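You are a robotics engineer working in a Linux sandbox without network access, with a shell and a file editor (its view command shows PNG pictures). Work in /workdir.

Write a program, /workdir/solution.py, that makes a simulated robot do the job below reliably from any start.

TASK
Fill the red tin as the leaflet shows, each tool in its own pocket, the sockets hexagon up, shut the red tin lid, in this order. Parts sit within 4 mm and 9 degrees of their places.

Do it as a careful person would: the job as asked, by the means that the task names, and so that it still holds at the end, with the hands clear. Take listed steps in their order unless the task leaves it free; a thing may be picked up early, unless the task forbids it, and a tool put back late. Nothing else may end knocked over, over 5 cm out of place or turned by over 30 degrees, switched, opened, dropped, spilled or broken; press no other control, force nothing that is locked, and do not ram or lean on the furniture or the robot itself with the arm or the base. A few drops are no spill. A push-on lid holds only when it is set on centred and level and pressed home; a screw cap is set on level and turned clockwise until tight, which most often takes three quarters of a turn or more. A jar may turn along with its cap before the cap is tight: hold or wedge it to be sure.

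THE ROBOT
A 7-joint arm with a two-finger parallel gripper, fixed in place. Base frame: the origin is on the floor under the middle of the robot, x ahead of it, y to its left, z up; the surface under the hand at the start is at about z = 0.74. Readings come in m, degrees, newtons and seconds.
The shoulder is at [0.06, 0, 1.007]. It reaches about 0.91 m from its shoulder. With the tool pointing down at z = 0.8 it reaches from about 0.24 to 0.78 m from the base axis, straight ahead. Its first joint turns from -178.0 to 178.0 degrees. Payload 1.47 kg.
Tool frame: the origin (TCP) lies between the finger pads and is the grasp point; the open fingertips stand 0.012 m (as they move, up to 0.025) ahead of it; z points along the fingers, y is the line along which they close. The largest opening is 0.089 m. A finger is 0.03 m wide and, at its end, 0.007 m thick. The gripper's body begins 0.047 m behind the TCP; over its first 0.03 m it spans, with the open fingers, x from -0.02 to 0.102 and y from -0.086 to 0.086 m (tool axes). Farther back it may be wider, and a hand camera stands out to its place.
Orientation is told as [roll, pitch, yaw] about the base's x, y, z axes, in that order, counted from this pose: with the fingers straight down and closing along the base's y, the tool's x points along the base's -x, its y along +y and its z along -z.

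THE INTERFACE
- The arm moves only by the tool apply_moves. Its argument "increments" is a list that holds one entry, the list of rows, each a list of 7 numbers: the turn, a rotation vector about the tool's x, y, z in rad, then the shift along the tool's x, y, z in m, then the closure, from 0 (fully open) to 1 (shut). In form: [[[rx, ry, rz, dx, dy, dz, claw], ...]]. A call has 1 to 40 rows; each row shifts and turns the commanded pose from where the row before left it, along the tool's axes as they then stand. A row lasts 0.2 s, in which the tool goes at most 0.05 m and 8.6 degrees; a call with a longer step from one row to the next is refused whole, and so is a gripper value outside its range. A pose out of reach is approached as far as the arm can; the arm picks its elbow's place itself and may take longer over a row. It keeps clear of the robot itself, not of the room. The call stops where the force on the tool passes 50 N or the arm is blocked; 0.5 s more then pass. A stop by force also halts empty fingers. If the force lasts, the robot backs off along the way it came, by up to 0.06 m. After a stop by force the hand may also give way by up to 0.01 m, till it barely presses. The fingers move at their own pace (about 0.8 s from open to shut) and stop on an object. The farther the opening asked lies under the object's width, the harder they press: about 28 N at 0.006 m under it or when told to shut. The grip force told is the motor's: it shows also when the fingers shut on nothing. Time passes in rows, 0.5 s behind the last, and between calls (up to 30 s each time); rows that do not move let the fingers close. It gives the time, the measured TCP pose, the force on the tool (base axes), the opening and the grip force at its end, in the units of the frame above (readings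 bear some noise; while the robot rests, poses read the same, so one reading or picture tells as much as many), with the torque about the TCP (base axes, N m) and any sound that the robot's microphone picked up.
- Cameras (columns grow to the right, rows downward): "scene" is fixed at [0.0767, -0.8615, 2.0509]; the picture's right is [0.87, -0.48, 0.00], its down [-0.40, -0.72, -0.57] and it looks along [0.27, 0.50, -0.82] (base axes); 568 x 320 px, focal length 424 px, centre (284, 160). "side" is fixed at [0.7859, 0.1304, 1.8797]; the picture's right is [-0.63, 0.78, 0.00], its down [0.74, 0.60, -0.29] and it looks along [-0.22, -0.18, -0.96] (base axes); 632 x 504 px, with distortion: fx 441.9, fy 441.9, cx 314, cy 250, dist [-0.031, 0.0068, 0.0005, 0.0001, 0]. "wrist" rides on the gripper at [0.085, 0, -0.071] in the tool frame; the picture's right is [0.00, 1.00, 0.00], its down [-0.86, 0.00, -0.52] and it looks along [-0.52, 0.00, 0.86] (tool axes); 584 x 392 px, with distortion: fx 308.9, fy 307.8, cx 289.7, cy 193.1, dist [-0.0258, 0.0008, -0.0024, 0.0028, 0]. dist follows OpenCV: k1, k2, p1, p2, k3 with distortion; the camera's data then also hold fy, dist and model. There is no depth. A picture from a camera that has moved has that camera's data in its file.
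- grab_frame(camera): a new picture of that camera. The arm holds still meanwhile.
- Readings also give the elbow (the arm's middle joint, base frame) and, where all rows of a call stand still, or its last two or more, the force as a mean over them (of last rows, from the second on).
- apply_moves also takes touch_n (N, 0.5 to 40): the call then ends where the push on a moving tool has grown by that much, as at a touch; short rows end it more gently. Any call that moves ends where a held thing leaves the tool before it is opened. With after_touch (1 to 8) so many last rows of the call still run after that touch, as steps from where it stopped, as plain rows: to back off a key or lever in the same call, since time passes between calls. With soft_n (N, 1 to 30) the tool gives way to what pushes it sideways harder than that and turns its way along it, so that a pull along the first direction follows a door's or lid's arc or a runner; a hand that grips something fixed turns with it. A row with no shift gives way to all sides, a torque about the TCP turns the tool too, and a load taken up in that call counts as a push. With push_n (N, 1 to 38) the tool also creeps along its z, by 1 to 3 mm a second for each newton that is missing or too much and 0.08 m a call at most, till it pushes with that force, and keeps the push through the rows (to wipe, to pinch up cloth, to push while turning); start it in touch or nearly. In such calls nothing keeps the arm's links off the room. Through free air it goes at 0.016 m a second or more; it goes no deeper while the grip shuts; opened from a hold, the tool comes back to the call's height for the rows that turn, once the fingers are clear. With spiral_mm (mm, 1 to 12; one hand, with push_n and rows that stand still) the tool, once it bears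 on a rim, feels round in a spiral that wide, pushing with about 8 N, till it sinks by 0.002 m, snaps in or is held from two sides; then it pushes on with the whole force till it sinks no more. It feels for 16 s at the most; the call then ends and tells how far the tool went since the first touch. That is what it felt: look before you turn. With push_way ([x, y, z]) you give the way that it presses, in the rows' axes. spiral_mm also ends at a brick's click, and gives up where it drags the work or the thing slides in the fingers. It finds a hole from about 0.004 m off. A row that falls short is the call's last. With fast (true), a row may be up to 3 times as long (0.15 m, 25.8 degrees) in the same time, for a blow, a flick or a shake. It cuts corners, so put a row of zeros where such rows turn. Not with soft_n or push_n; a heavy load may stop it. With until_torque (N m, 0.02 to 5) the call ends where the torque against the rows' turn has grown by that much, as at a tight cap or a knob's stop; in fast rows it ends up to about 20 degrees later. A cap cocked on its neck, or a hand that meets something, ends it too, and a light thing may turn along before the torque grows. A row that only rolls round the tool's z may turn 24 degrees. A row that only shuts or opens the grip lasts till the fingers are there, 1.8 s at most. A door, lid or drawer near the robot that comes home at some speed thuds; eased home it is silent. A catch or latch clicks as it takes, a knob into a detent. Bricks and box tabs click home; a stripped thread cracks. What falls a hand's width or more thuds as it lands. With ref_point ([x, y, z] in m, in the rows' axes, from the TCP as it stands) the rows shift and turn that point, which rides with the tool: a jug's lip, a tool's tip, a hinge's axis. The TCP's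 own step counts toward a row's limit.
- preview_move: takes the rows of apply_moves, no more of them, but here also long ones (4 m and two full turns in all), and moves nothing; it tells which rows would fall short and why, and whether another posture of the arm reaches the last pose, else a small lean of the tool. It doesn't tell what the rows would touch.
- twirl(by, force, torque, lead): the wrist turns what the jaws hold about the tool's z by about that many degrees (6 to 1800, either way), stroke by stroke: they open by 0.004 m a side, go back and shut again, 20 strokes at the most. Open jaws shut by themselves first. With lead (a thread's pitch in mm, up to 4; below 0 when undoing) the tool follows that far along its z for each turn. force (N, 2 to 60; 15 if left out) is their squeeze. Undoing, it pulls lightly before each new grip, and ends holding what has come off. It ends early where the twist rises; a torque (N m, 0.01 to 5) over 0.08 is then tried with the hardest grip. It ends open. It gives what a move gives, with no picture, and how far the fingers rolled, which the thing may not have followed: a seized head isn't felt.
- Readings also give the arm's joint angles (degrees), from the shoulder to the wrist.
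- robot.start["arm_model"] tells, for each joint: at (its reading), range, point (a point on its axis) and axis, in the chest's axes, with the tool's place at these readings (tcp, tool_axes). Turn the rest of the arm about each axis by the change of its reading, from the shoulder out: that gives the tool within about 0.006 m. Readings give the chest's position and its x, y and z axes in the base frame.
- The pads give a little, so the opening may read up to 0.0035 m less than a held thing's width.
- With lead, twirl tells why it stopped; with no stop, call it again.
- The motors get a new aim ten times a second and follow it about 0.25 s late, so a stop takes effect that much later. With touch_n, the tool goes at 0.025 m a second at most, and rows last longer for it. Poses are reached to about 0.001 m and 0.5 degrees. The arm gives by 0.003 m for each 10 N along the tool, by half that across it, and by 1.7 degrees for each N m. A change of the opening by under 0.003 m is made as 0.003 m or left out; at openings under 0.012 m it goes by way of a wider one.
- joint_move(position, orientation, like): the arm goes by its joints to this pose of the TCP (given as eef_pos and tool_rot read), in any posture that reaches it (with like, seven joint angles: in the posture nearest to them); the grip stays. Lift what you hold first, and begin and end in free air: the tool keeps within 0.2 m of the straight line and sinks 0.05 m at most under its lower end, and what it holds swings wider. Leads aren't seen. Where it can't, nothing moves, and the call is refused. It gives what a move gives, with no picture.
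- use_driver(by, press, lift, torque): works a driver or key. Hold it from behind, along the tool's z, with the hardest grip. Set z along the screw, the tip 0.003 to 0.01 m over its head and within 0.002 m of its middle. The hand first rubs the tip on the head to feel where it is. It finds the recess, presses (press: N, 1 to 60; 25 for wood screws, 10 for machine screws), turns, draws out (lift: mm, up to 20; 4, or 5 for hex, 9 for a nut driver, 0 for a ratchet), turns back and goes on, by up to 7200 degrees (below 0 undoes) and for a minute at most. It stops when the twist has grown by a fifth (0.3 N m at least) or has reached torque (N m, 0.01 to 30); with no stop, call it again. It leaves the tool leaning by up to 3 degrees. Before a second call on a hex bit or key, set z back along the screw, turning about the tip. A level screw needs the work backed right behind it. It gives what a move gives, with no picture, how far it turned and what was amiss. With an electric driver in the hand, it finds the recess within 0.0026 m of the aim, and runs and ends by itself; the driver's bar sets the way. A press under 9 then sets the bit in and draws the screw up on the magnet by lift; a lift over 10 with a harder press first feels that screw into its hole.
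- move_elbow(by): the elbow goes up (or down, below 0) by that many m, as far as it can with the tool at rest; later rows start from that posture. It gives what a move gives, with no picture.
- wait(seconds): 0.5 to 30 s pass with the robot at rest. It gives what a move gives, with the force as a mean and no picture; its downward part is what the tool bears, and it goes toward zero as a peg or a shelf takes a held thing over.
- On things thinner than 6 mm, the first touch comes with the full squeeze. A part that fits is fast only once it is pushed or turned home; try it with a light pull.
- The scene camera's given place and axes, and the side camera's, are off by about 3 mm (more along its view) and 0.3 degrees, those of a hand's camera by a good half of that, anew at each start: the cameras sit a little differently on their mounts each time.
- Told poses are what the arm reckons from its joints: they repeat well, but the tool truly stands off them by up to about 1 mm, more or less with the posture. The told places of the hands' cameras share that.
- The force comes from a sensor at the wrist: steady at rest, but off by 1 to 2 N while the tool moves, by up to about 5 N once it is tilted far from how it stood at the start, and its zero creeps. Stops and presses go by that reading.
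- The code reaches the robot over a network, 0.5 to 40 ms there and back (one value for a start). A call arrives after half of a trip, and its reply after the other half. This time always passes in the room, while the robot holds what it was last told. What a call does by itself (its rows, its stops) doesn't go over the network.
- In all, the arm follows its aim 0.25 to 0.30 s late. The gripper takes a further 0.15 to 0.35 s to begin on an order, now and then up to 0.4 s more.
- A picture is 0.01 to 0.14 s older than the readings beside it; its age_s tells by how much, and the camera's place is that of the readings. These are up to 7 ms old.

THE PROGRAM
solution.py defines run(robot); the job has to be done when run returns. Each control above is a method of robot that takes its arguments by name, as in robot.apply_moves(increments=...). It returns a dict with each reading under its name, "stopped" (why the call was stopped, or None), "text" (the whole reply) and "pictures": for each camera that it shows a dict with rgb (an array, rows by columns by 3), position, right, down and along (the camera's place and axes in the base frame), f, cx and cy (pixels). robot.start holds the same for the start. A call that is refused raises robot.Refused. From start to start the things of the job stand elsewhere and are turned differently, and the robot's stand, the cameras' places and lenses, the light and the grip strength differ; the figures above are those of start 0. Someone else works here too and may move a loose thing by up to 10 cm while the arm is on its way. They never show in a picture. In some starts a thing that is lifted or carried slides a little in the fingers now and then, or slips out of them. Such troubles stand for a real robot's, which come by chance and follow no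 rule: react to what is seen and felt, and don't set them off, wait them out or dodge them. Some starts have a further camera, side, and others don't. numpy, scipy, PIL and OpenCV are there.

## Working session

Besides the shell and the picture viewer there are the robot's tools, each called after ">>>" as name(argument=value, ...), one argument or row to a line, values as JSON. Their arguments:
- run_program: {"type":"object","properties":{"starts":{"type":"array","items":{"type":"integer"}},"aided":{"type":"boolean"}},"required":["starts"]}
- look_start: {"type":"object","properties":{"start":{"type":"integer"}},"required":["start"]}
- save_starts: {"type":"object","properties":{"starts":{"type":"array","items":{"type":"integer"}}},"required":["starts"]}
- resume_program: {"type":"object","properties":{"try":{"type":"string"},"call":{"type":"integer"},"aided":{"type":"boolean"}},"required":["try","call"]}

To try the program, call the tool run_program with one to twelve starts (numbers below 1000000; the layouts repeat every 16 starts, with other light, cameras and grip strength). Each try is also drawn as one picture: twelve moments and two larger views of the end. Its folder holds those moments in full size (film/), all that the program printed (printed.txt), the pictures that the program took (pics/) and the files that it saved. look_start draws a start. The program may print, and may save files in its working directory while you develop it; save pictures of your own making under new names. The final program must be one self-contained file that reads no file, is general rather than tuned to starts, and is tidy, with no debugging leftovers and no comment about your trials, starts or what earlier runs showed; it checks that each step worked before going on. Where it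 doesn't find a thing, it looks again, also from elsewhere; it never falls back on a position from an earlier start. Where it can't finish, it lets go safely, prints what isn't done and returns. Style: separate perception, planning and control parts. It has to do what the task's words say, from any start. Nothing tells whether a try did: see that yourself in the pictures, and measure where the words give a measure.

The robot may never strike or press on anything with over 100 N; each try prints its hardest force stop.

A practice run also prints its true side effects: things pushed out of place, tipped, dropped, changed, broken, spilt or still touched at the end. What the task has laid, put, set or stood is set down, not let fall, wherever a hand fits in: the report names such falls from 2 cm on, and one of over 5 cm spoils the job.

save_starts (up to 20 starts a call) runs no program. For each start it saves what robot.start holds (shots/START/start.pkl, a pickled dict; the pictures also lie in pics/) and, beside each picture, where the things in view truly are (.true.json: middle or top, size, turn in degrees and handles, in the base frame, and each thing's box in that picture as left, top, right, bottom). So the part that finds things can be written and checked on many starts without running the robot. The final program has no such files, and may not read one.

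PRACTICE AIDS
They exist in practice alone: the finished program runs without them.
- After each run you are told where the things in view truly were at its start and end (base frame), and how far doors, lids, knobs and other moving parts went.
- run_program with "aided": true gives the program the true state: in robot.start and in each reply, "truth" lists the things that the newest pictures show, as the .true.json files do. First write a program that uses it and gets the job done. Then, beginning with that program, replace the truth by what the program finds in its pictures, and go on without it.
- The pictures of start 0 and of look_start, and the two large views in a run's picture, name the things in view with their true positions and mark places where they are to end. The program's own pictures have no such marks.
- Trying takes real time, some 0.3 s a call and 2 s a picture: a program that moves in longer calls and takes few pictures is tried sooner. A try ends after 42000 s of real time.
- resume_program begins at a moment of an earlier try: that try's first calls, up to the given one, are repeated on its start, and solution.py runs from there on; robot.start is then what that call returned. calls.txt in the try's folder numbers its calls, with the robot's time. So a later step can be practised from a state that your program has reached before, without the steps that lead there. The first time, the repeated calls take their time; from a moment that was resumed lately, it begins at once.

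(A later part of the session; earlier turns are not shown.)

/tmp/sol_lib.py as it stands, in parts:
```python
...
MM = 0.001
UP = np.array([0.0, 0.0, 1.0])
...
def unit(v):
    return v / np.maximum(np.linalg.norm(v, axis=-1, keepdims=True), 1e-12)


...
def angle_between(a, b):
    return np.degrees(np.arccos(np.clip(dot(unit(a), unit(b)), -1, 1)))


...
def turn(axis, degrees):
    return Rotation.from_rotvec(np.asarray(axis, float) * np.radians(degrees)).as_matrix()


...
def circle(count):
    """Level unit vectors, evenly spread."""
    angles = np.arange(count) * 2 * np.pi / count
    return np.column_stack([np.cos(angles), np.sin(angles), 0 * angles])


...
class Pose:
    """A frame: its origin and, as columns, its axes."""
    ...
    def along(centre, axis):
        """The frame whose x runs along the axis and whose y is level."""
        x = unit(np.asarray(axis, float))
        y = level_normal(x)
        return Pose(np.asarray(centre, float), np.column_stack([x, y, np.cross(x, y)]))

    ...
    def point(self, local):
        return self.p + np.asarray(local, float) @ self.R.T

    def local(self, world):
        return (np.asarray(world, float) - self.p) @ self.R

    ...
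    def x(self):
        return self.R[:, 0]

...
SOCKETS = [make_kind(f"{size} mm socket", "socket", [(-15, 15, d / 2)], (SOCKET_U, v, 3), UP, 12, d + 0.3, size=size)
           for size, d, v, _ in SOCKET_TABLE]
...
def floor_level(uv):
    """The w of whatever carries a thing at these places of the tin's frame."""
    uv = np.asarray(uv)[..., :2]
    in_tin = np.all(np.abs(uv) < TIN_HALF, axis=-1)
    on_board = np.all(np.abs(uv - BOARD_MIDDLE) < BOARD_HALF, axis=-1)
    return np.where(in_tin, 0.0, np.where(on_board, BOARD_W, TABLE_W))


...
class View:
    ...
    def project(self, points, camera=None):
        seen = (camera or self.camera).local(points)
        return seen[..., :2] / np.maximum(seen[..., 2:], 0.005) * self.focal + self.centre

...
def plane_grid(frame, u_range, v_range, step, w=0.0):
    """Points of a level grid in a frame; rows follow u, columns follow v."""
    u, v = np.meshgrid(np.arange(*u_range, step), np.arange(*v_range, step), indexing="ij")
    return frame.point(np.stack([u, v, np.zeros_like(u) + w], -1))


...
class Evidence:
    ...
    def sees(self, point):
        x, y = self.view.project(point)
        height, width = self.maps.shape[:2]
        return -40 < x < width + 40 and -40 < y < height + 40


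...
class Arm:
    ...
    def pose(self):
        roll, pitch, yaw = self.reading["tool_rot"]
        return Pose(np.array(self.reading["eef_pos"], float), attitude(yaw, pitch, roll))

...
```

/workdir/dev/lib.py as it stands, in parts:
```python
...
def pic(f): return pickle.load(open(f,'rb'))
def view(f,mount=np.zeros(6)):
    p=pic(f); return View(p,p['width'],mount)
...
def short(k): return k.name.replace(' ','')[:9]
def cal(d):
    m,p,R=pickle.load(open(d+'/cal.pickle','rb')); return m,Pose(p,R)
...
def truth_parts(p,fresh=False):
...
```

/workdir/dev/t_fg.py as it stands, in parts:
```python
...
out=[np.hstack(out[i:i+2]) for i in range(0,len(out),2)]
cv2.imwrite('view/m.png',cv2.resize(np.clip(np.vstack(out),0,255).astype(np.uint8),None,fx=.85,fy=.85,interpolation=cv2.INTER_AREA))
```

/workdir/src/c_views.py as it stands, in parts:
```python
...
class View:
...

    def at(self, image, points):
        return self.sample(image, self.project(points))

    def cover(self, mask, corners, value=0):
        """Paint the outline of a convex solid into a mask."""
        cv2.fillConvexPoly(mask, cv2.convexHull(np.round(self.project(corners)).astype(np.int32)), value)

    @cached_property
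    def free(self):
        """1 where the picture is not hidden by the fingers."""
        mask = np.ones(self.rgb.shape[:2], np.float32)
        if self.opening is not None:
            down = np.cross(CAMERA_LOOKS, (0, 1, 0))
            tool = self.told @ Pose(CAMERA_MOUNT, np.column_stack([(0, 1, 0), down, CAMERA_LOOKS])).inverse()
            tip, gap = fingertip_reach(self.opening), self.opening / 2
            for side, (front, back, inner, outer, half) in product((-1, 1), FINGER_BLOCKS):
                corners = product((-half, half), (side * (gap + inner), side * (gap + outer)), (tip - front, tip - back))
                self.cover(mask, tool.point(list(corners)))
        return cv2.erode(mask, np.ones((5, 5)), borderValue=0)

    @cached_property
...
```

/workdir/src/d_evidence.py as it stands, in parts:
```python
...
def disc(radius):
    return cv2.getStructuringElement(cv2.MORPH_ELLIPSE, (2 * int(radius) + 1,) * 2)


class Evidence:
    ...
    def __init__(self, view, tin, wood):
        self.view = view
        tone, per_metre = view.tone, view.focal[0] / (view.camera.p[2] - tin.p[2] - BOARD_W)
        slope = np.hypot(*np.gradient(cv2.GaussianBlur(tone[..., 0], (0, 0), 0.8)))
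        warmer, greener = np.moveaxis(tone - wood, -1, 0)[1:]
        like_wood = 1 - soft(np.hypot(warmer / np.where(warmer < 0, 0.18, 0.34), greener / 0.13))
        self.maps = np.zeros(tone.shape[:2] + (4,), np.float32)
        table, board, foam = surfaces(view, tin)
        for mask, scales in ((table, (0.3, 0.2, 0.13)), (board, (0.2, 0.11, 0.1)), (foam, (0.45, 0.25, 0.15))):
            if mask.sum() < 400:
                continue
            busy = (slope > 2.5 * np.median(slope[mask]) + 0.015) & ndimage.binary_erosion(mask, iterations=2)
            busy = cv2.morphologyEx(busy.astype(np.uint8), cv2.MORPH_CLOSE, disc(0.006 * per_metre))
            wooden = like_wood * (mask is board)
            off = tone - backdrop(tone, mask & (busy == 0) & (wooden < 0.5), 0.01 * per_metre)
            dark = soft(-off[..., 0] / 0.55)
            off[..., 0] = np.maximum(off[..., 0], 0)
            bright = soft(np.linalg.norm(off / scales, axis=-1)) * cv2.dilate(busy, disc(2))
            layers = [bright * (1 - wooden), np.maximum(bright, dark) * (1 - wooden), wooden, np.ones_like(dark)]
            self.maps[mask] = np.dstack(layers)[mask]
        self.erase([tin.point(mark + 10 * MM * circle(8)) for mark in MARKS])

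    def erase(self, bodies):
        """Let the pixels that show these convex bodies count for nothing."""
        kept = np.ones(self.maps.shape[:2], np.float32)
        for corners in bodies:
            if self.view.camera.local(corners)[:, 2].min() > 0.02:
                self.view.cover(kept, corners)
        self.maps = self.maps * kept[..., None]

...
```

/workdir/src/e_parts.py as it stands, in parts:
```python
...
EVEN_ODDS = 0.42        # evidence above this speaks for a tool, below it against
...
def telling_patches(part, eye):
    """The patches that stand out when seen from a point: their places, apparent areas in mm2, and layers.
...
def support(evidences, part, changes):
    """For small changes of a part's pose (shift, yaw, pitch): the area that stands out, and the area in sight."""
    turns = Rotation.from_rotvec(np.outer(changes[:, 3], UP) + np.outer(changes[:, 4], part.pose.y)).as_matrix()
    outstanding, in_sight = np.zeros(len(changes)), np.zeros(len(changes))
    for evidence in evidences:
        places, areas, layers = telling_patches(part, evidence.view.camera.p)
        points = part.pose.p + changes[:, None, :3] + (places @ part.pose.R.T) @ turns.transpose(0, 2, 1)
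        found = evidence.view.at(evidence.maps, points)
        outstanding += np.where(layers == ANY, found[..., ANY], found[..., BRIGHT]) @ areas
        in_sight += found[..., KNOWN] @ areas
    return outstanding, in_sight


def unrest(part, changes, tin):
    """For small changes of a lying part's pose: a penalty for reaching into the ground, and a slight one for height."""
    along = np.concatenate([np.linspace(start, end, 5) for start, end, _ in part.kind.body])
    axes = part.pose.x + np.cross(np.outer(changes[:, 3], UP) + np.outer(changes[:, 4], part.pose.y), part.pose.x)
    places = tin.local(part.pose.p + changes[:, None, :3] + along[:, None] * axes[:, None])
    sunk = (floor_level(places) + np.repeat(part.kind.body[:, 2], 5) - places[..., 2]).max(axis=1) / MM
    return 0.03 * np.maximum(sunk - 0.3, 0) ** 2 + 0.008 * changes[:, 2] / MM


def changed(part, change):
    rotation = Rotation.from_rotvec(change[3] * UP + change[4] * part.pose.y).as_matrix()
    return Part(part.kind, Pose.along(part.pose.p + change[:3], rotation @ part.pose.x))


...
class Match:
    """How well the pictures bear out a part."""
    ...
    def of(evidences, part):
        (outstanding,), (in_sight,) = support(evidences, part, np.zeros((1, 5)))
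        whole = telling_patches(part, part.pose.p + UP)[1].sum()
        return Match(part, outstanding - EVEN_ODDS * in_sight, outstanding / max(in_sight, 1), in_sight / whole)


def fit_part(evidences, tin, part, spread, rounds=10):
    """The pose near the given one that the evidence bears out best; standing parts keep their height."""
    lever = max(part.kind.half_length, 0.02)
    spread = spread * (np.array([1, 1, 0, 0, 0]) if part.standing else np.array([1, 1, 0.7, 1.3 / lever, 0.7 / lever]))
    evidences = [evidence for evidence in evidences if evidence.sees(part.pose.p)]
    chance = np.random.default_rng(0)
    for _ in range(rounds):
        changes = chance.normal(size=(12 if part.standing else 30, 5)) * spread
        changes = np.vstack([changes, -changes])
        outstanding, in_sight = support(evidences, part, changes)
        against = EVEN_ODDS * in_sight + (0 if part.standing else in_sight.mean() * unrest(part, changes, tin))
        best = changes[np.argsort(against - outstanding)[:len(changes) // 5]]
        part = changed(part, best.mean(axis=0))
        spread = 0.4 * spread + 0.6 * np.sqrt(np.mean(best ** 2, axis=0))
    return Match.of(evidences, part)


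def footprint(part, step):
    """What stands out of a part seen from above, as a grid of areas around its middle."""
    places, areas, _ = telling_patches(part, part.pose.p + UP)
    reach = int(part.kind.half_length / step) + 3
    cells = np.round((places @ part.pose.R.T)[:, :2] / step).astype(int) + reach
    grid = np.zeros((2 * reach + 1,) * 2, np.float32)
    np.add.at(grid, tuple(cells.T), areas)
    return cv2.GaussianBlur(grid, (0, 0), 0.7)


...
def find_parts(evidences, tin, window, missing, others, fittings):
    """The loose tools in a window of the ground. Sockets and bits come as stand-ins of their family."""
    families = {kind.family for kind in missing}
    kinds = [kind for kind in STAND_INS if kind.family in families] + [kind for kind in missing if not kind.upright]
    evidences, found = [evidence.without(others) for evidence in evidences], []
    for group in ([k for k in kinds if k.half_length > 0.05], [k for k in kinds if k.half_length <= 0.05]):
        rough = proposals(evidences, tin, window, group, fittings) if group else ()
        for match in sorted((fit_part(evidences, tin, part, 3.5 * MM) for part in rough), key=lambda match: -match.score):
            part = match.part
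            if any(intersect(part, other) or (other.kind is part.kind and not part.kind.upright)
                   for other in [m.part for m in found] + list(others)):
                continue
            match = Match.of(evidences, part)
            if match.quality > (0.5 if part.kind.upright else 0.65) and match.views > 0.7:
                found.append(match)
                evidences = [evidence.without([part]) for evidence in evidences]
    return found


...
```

```bash
cd /workdir; python3 - <<'E'
s=open('src/d_evidence.py').read()
s=s.replace('''        self.erase([tin.point(mark''','''        self.maps *= np.clip((-unit(view.rays)[..., 2:] - 0.55) / 0.25, 0, 1).astype(np.float32)      # flat sights tell little
        self.erase([tin.point(mark''')
open('src/d_evidence.py','w').write(s)
s=open('src/e_parts.py').read()
s=s.replace("match.quality > (0.5 if part.kind.upright else 0.65) and match.views > 0.7","match.quality > 0.55 and match.views > 0.6")
open('src/e_parts.py','w').write(s)
E
(python3 dev/t_det.py runs/014_start4[4-9] > /tmp/a.txt &  python3 dev/t_det.py runs/014_start5* runs/01[23]_* > /tmp/b.txt; wait; cat /tmp/a.txt /tmp/b.txt | grep -v 'bit as red bit.*ang 0')
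```

```text
runs/014_start44 12 fittings 19 found; 4.5 + 7.8 s
   19 mm socket as 19 mm socket e[-3.63  0.46 -4.85] ang 25 q0.80 n2.0 s410
   large ratchet as large ratchet e[ 0.23  1.54 -3.69] ang 1 q0.74 n2.2 s1461
   small ratchet as small ratchet e[ 1.07  1.05 -5.72] ang 1 q0.70 n2.0 s655
   long extension as long extension e[-1.48  0.63 -6.1 ] ang 2 q0.83 n2.0 s1041
   FALSE red bit st=True [  41.21 -287.45   -2.3 ] q0.66 n0.8 s3
   FALSE red bit st=True [  41.24 -302.72   -2.3 ] q0.67 n0.7 s3
runs/014_start45 11 fittings 19 found; 4.1 + 7.8 s
   10 mm socket as 12 mm socket e[ 0.52  0.59 -1.52] ang 0 q0.59 n2.3 s96
   large ratchet as large ratchet e[ 0.38  1.51 -4.85] ang 1 q0.81 n2.4 s1956
   small ratchet as small ratchet e[ 1.92  1.08 -6.57] ang 1 q0.74 n2.1 s817
   long extension as long extension e[-0.05  0.81 -7.24] ang 2 q0.86 n2.0 s1110
   short extension as short extension e[ 1.12  1.23 -1.79] ang 7 q0.80 n2.0 s508
   FALSE red bit st=True [  41.51 -287.63   -2.3 ] q0.67 n0.6 s3
   FALSE red bit st=True [  41.75 -303.03   -2.3 ] q0.59 n0.7 s2
runs/014_start46 11 fittings 17 found; 4.3 + 7.7 s
   11 mm socket as 12 mm socket e[ 0.77  0.04 -1.42] ang 0 q0.62 n1.9 s92
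   large ratchet as large ratchet e[ 0.21  0.82 -4.78] ang 2 q0.76 n2.4 s1667
   small ratchet as small ratchet e[ 1.19  0.07 -4.82] ang 2 q0.72 n2.2 s813
   long extension as long extension e[-1.49 -0.01 -6.76] ang 2 q0.85 n2.1 s1145
   short extension as short extension e[ 0.25 -0.01 -2.28] ang 166 q0.69 n2.4 s414
   FALSE red bit st=True [  41.24 -287.36   -2.3 ] q0.60 n1.1 s3
runs/014_start47 11 fittings 19 found; 4.2 + 8.0 s
   large ratchet as large ratchet e[-0.38  1.81 -3.5 ] ang 1 q0.81 n2.2 s1784
   small ratchet as small ratchet e[ 0.17  1.04 -3.86] ang 0 q0.73 n2.0 s759
   long extension as long extension e[-0.86  1.11 -5.54] ang 2 q0.84 n2.0 s1089
   FALSE red bit st=True [  41.44 -287.24   -2.3 ] q0.62 n0.7 s2
runs/014_start48 12 fittings 16 found; 4.3 + 7.8 s
   short extension as short extension e[ 0.1   0.62 -0.66] ang 10 q0.74 n2.4 s508
runs/014_start49 12 fittings 18 found; 4.2 + 7.6 s
   large ratchet as large ratchet e[ 0.61  1.31 -3.09] ang 1 q0.77 n2.4 s1759
   small ratchet as small ratchet e[ 0.86  0.76 -3.1 ] ang 1 q0.72 n2.1 s776
   short extension as short extension e[-0.39  4.89  0.79] ang 13 q0.57 n2.1 s197
runs/014_start50 10 fittings 17 found; 4.7 + 8.1 s
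   10 mm socket as 12 mm socket e[ 0.54 -0.38 -0.12] ang 0 q0.58 n1.5 s62
   large ratchet as large ratchet e[-0.47  0.83 -4.11] ang 2 q0.78 n2.5 s1851
   small ratchet as small ratchet e[ 0.87  0.15 -5.8 ] ang 1 q0.74 n2.1 s795
   long extension as long extension e[-1.45 -0.27 -5.6 ] ang 2 q0.85 n2.2 s1210
runs/014_start51 11 fittings 18 found; 4.2 + 7.5 s
   14 mm socket as 15 mm socket e[ 0.27  0.05 -0.02] ang 0 q0.59 n2.6 s158
   large ratchet as large ratchet e[ 0.16  1.3  -3.  ] ang 1 q0.74 n2.3 s1522
   small ratchet as small ratchet e[ 1.51  0.63 -3.17] ang 1 q0.73 n2.2 s823
   long extension as long extension e[-0.79  0.46 -4.91] ang 2 q0.87 n2.1 s1169
   short extension as short extension e[ 1.17  0.58 -0.06] ang 9 q0.78 n2.2 s517
   FALSE red bit st=True [  44.08 -287.48   -2.3 ] q0.68 n0.6 s3
   FALSE red bit st=True [  45.12 -303.16   -2.3 ] q0.58 n0.7 s2
runs/012_start40 12 fittings 16 found; 4.3 + 7.5 s
   MISS 10 mm socket [-56.4  267.25  -1.3 ] True
   small ratchet as small ratchet e[ 0.69  0.06 -4.18] ang 0 q0.73 n2.5 s926
   long extension as long extension e[-0.48 -0.4  -6.35] ang 1 q0.86 n2.4 s1367
runs/012_start41 9 fittings 18 found; 4.1 + 7.8 s
   MISS 11 mm socket [106.12 215.58  -3.  ] True
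   large ratchet as large ratchet e[ 0.17  1.24 -2.56] ang 1 q0.73 n2.4 s1585
   small ratchet as small ratchet e[ 0.82  0.86 -3.15] ang 0 q0.70 n2.1 s702
   long extension as long extension e[-1.19  0.49 -4.72] ang 2 q0.84 n2.0 s1083
   FALSE red bit st=False [214.19 104.09 -11.79] q0.72 n0.6 s31
   FALSE red bit st=True [112.86 215.05  -2.3 ] q0.59 n4.5 s13
   FALSE red bit st=True [  41.24 -287.51   -2.3 ] q0.69 n0.8 s3
   FALSE red bit st=True [  40.79 -303.5    -2.3 ] q0.65 n0.8 s3
runs/013_start42 10 fittings 17 found; 4.1 + 7.4 s
   11 mm socket as 12 mm socket e[ 0.07 -0.01 -0.12] ang 0 q0.59 n1.9 s81
   large ratchet as large ratchet e[ 2.04  0.9  -3.1 ] ang 1 q0.73 n2.4 s1531
   small ratchet as small ratchet e[ 0.67  0.26 -3.44] ang 1 q0.71 n2.1 s746
   long extension as long extension e[-0.87  0.23 -5.55] ang 2 q0.83 n2.0 s1070
runs/013_start43 12 fittings 17 found; 4.2 + 7.4 s
   large ratchet as large ratchet e[ 0.95  1.54 -4.11] ang 1 q0.77 n2.4 s1696
   small ratchet as small ratchet e[ 1.13  1.1  -5.79] ang 3 q0.70 n2.2 s722
   FALSE short extension st=False [ -37.86 -393.71  -22.01] q0.70 n1.9 s357
```

```bash
cd /workdir; python3 - <<'E'
s=open('src/d_evidence.py').read()
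s=s.replace('''            layers = [bright * (1 - wooden), np.maximum(bright, dark) * (1 - wooden), wooden, np.ones_like(dark)]
''','''            bright = cv2.morphologyEx(bright * (1 - wooden) * mask, cv2.MORPH_CLOSE, disc(0.0015 * per_metre))
            filled = cv2.morphologyEx(np.maximum(bright, dark * (1 - wooden) * mask), cv2.MORPH_CLOSE, disc(0.004 * per_metre))
            layers = [bright, filled * (1 - wooden), wooden, np.ones_like(dark)]
''')
s=s.replace('''        self.maps *= np.clip(''','''        self.maps = cv2.GaussianBlur(self.maps, (0, 0), 1.3)
        self.maps *= np.clip(''')
open('src/d_evidence.py','w').write(s)
s=open('src/e_parts.py').read()
s=s.replace("0.008 * changes[:, 2]","0.002 * changes[:, 2]").replace("match.quality > 0.55 and match.views > 0.6","match.quality > 0.52 and match.views > 0.6 and match.score > 8")
open('src/e_parts.py','w').write(s)
E
cat > dev/t_top.py <<'E'
from lib import *
import random
random.seed(1); tiles=[]
fs=sorted(glob.glob('runs/01[234]*/*mmsocke_look.pkl')); random.shuffle(fs)
hs=sorted(glob.glob('runs/01[234]*/*mmsocke_hover.pkl')); random.shuffle(hs)
gs=sorted(glob.glob('runs/01[234]*/*mmsocke_grip.pkl')); random.shuffle(gs)
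for grp,n in ((fs,24),(hs,12),(gs,12)):
  c=0
  for f in grp:
    m,tin=cal(os.path.dirname(f)); nm=os.path.basename(f).split('_')[1]
    part=[p for k,p in truth_parts(pic(f)).items() if short(k)==nm][0]
    if not part.standing or part.kind.size>15: continue
    v=view(f,m); g=plane_grid(Pose(part.pose.p+UP*.015,np.eye(3)),(-.015,.015),(-.015,.015),.0002)
    im=np.clip(cv2.remap(v.rgb,v.project(g).astype(np.float32),None,cv2.INTER_CUBIC)[...,::-1]*1.3,0,255).astype(np.uint8).copy()
    for a in range(0,360,30): cv2.ellipse(im,(75,75),(int(round(part.kind.radius/.0002)),)*2,0,a,a+2,(0,0,255),1)
    cv2.putText(im,nm[:2],(2,12),0,.45,(0,255,255)); tiles.append(im[:150,:150]); c+=1
    if c==n: break
cv2.imwrite('view/m.png',np.vstack([np.hstack(tiles[i:i+12]) for i in range(0,48,12)]))
E
python3 dev/t_top.py
```

```text
(no output)
```

View /workdir/view/m.png

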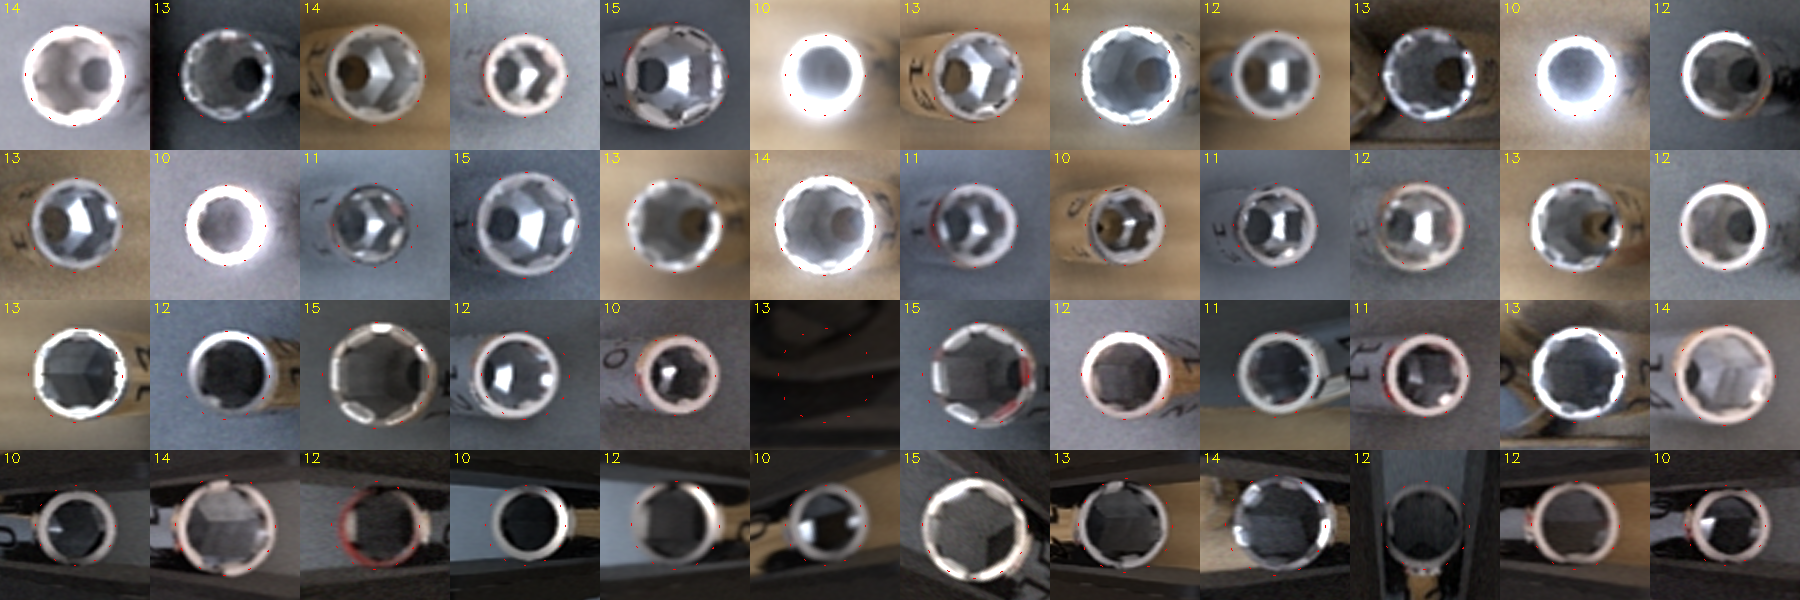

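```bash
cd /workdir; python3 - <<'E'
s=open('src/e_parts.py').read()
a=s.index('def fit_part('); b=s.index('def footprint(')
s=s[:a]+'''def climb(rate, spread, rounds=10):
    """The change that a function of many changes rates highest, by a narrowing random search around none."""
    chance, best = np.random.default_rng(0), np.zeros(len(spread))
    for _ in range(rounds):
        steps = chance.normal(size=(8 * np.count_nonzero(spread), len(spread))) * spread
        steps = np.vstack([steps, -steps])
        good = steps[np.argsort(-rate(best + steps))[:len(steps) // 5]]
        best, spread = best + good.mean(axis=0), 0.4 * spread + 0.6 * np.sqrt(np.mean(good ** 2, axis=0))
    return best


def fit_part(evidences, tin, part, spread, rounds=10):
    """The pose near the given one that the evidence bears out best; standing parts keep their height."""
    evidences = [evidence for evidence in evidences if evidence.sees(part.pose.p)]
    lever = max(part.kind.half_length, 0.02)

    def rate(changes):
        outstanding, in_sight = support(evidences, part, changes)
        return outstanding - EVEN_ODDS * in_sight - (0 if part.standing else in_sight.mean() * unrest(part, changes, tin))

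    freedom = np.array([1, 1, 0, 0, 0] if part.standing else [1, 1, 0.7, 1.3 / lever, 0.7 / lever])
    return Match.of(evidences, changed(part, climb(rate, spread * freedom, rounds)))


@dataclass(frozen=True)
class Rim:
    """The upper edge of a standing socket."""
    centre: np.ndarray
    axis: np.ndarray
    radius: float
    contrast: float = 0.0


def fit_rim(views, rim, shift, rise=0.0, tilt=0.0, grow=0.0):
    """The circle near the given one that is brightest just inside and darkest just outside."""
    frame = Pose.along(rim.centre, rim.axis)
    ring = circle(48)[:, :2] @ frame.R[:, 1:].T

    def tilted(changes):
        return Rotation.from_rotvec(changes[:, 3:5] @ frame.R[:, 1:].T).as_matrix()

    def rate(changes):
        spokes, total, seen = ring @ tilted(changes).transpose(0, 2, 1), 0, 1e-3
        for view in views:
            band = max(0.9 * np.linalg.norm(view.camera.p - rim.centre) / view.focal[0], 0.4 * MM)
            inner, outer = (view.at(view.grey, rim.centre + changes[:, None, :3] + spokes * (rim.radius + changes[:, None, 5:] + side))
                            for side in (-band, band))
            clear = view.at(view.free, rim.centre + rim.radius * ring) > 0.5
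            step = (inner - outer) / (inner + outer + 60)
            total, seen = total + (step / np.sqrt(np.abs(step) + 0.05)) @ clear, seen + clear.sum()
        return total / seen

    best = climb(rate, np.array([shift, shift, rise, np.radians(tilt), np.radians(tilt), grow]), rounds=14)[None]
    return Rim(rim.centre + best[0, :3], tilted(best)[0] @ rim.axis, rim.radius + best[0, 5], rate(best)[0])


'''+s[b:]
s=s.replace("places, areas, layers = telling_patches(part, evidence.view.camera.p)","places, areas, layers = telling_patches(middle, evidence.view.camera.p)")
s=s.replace("    outstanding, in_sight = np.zeros(len(changes)), np.zeros(len(changes))","    middle, (outstanding, in_sight) = changed(part, changes.mean(axis=0)), np.zeros((2, len(changes)))")
open('src/e_parts.py','w').write(s)
s=open('src/c_views.py').read()
s=s.replace('''    @cached_property
    def brightness''','''    @cached_property
    def grey(self):
        return self.rgb.mean(axis=2)

    @cached_property
    def brightness''')
open('src/c_views.py','w').write(s)
E
cat > dev/t_rim.py <<'E'
from lib import *
res={'look':[],'hover':[],'grip':[]}; rng=np.random.default_rng(0)
for d in sorted(glob.glob('runs/01[234]*')):
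    m,tin=cal(d); line=[]
    for k in SOCKETS:
        ds=[]
        for tag in res:
          for f in sorted(glob.glob(f'{d}/*{short(k)}_{tag}.pkl')):
            p=pic(f); tp=truth_parts(p,True)
            if k not in tp or tp[k].pose.x[2]<0.99: continue
            v=view(f,m); top=tp[k].pose.p+UP*.015; top[2]=tin.p[2]+floor_level(tin.local(top))+0.03
            if v.at(v.free,top+circle(8)*k.radius).mean()<0.5: continue
            r=fit_rim([v],Rim(top+np.r_[rng.normal(size=2)*.0005,0],UP,k.radius+rng.normal()*.0005),.0008,grow=.0008)
            res[tag].append([*(r.centre-top)[:2]*1e3,(r.radius-k.radius)*2e3,r.contrast,k.size,tin.p[2]])
            if tag!='grip': ds.append((r.radius-k.radius)*2e3)
        line.append(np.median(ds) if ds else np.nan)
    print(d[-2:],np.array(line))
for t,r in res.items():
    r=np.array(r); print(t,len(r),'mean',r[:,:4].mean(0),'sd',r[:,:4].std(0),'pct d',np.percentile(r[:,2],[1,5,50,95,99]),'c',np.percentile(r[:,3],[0,2,10]))
E
python3 dev/t_rim.py
```

```text
40 [-0.17 -0.4  -0.56 -0.34 -0.57 -0.26  0.16 -0.48 -0.17]
41 [-0.18 -0.02 -0.04 -0.16 -0.04 -0.15 -0.21 -0.45 -0.48]
42 [-1.52 -0.47 -0.48 -0.43 -0.3  -0.47  0.09 -0.61 -0.68]
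43 [-0.26 -0.45 -0.52 -0.47 -0.38   nan -0.55 -0.9  -0.36]
44 [-0.03   nan -0.02 -0.51 -0.38 -0.34 -0.65 -0.62 -0.54]
45 [-0.51 -0.62 -0.59 -0.37 -0.61 -0.75   nan -0.82 -0.71]
46 [-0.72 -0.45 -0.42 -0.31 -0.34 -0.6  -0.41 -0.56 -0.59]
47 [-0.14 -0.55 -0.56 -0.6  -0.39 -0.63 -0.6  -0.04 -0.56]
48 [-0.1  -0.49 -0.58 -0.61 -0.51   nan -0.02   nan -0.62]
49 [-0.56 -0.4  -0.61 -0.38   nan -0.44 -0.6  -0.73 -0.41]
50 [-0.41 -0.21 -0.28 -0.54 -0.41 -0.58   nan -0.49 -0.55]
51 [-0.09   nan -0.49 -0.46 -0.48 -0.42 -0.26  0.01 -0.63]
look 209 mean [-0.02  0.08 -0.43  0.36] sd [0.33 0.61 0.6  0.1 ] pct d [-2.63 -1.74 -0.39  0.37  0.81] c [0.03 0.15 0.22]
hover 101 mean [ 0.01  0.28 -0.45  0.37] sd [0.37 0.41 0.38 0.09] pct d [-1.21 -0.79 -0.47  0.09  0.29] c [0.07 0.15 0.27]
grip 99 mean [-0.01  0.21 -0.3   0.38] sd [0.49 0.54 0.46 0.1 ] pct d [-1.   -0.75 -0.4   0.82  1.28] c [0.16 0.16 0.25]
```

```bash
cd /workdir; grep -h 'mmsocke pick' runs/01[234]*/log.txt | sed -E 's/## (..)mm.* w ([0-9.]+) slid.*/\1 \2/' | sort | awk '{a[$1]=a[$1]" "$2} END{for(k in a) print k,a[k]}' | sort
cat > dev/t_prof.py <<'E'
from lib import *
rho=np.arange(3,17.5,0.1)*MM; data=[]
for d in sorted(glob.glob('runs/01[234]*')):
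    m,tin=cal(d)
    for k in SOCKETS:
        for tag in ('look','hover','grip'):
          for f in sorted(glob.glob(f'{d}/*{short(k)}_{tag}.pkl')):
            p=pic(f); tp=truth_parts(p,True)
            if k not in tp or tp[k].pose.x[2]<0.99: continue
            v=view(f,m); top=tp[k].pose.p+UP*.015; top[2]=tin.p[2]+floor_level(tin.local(top))+0.03
            if v.at(v.free,top+circle(8)*k.radius).mean()<0.5: continue
            r=fit_rim([v],Rim(top,UP,k.radius-0.0002),.0006)
            to=v.camera.p-top; az=np.degrees(np.arctan2(to[1],to[0]))
            pts=r.centre+(circle(48)@turn(UP,az).T)[:,None]*rho[:,None]
            data.append(dict(run=d[-2:],size=k.size,R=k.radius,tag=tag,rgb=v.at(v.rgb,pts),free=v.at(v.free,pts),px=np.linalg.norm(to)/309,lean=angle_between(to,UP)))
pickle.dump((rho,data),open('/tmp/prof.pkl','wb'))
for k in SOCKETS[::-1]:
    P=np.array([x['rgb'].mean(2).mean(0)/x['rgb'].mean(2).mean(0).max() for x in data if x['size']==k.size and x['tag']!='grip']).mean(0)
    g=np.gradient(P); i=g.argmin(); j=g[:i].argmax(); print(k.size,'R %.2f'%(k.radius*1e3),'fall %.1f rise %.1f peak %.1f'%(rho[i]*1e3,rho[j]*1e3,rho[j+P[j:i].argmax()]*1e3),np.round(P[i-40:i+15:4],2))
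E
python3 dev/t_prof.py
```

```text
10  16.0 16.0 16.3 16.3 16.3 16.3 16.3 16.4 16.4 16.4 16.5 16.6
11  16.6 16.8 17.2 17.2 17.2 17.3 17.3 17.3 17.3
12  17.5 17.6 17.6 17.6 17.9 17.9 18.0 18.0 18.1 18.1
13  18.6 18.7 18.8 18.8 18.8 18.9 18.9 18.9 18.9
14  19.8 19.9 20.0 20.2 20.3 20.4 20.4 20.4 20.4 20.5 20.5
15  21.1 21.1 21.2 21.6 21.6 21.6 21.6 21.6 21.7 21.7 21.8
17  23.6 23.6 23.9 23.9 23.9 24.0 24.0 24.0 24.0 24.0 24.0 24.1
19  25.8 25.9 25.9 25.9 26.0 26.0 26.2 26.4 26.5 26.5
22  29.4 29.5 29.5 29.6 29.6 29.6 29.9 30.0 30.0 30.0 30.1 30.1
10 R 8.10 fall 7.7 rise 5.8 peak 6.9 [0.38 0.38 0.4  0.44 0.52 0.67 0.84 0.96 0.99 0.95 0.83 0.69 0.61 0.59]
11 R 8.50 fall 8.1 rise 6.4 peak 7.3 [0.43 0.43 0.45 0.48 0.54 0.66 0.81 0.94 0.98 0.94 0.79 0.64 0.56 0.54]
12 R 8.90 fall 8.6 rise 7.0 peak 7.8 [0.41 0.42 0.43 0.47 0.52 0.63 0.78 0.93 0.99 0.94 0.8  0.64 0.56 0.53]
13 R 9.40 fall 9.0 rise 7.6 peak 8.3 [0.46 0.46 0.47 0.5  0.54 0.61 0.73 0.88 0.98 0.96 0.82 0.65 0.57 0.55]
14 R 10.05 fall 9.7 rise 8.2 peak 9.0 [0.49 0.5  0.52 0.56 0.62 0.69 0.8  0.92 0.98 0.95 0.82 0.66 0.58 0.56]
15 R 10.70 fall 10.4 rise 8.8 peak 9.6 [0.51 0.53 0.56 0.61 0.67 0.74 0.83 0.9  0.94 0.88 0.71 0.54 0.47 0.45]
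17 R 11.85 fall 11.5 rise 10.0 peak 10.8 [0.56 0.58 0.62 0.67 0.71 0.76 0.82 0.9  0.95 0.92 0.78 0.63 0.56 0.54]
19 R 13.05 fall 12.7 rise 11.3 peak 12.0 [0.58 0.61 0.66 0.69 0.71 0.74 0.79 0.86 0.92 0.9  0.76 0.59 0.5  0.48]
22 R 14.85 fall 14.6 rise 13.3 peak 13.8 [0.72 0.75 0.78 0.8  0.82 0.84 0.88 0.92 0.95 0.9  0.75 0.59 0.51 0.49]
```

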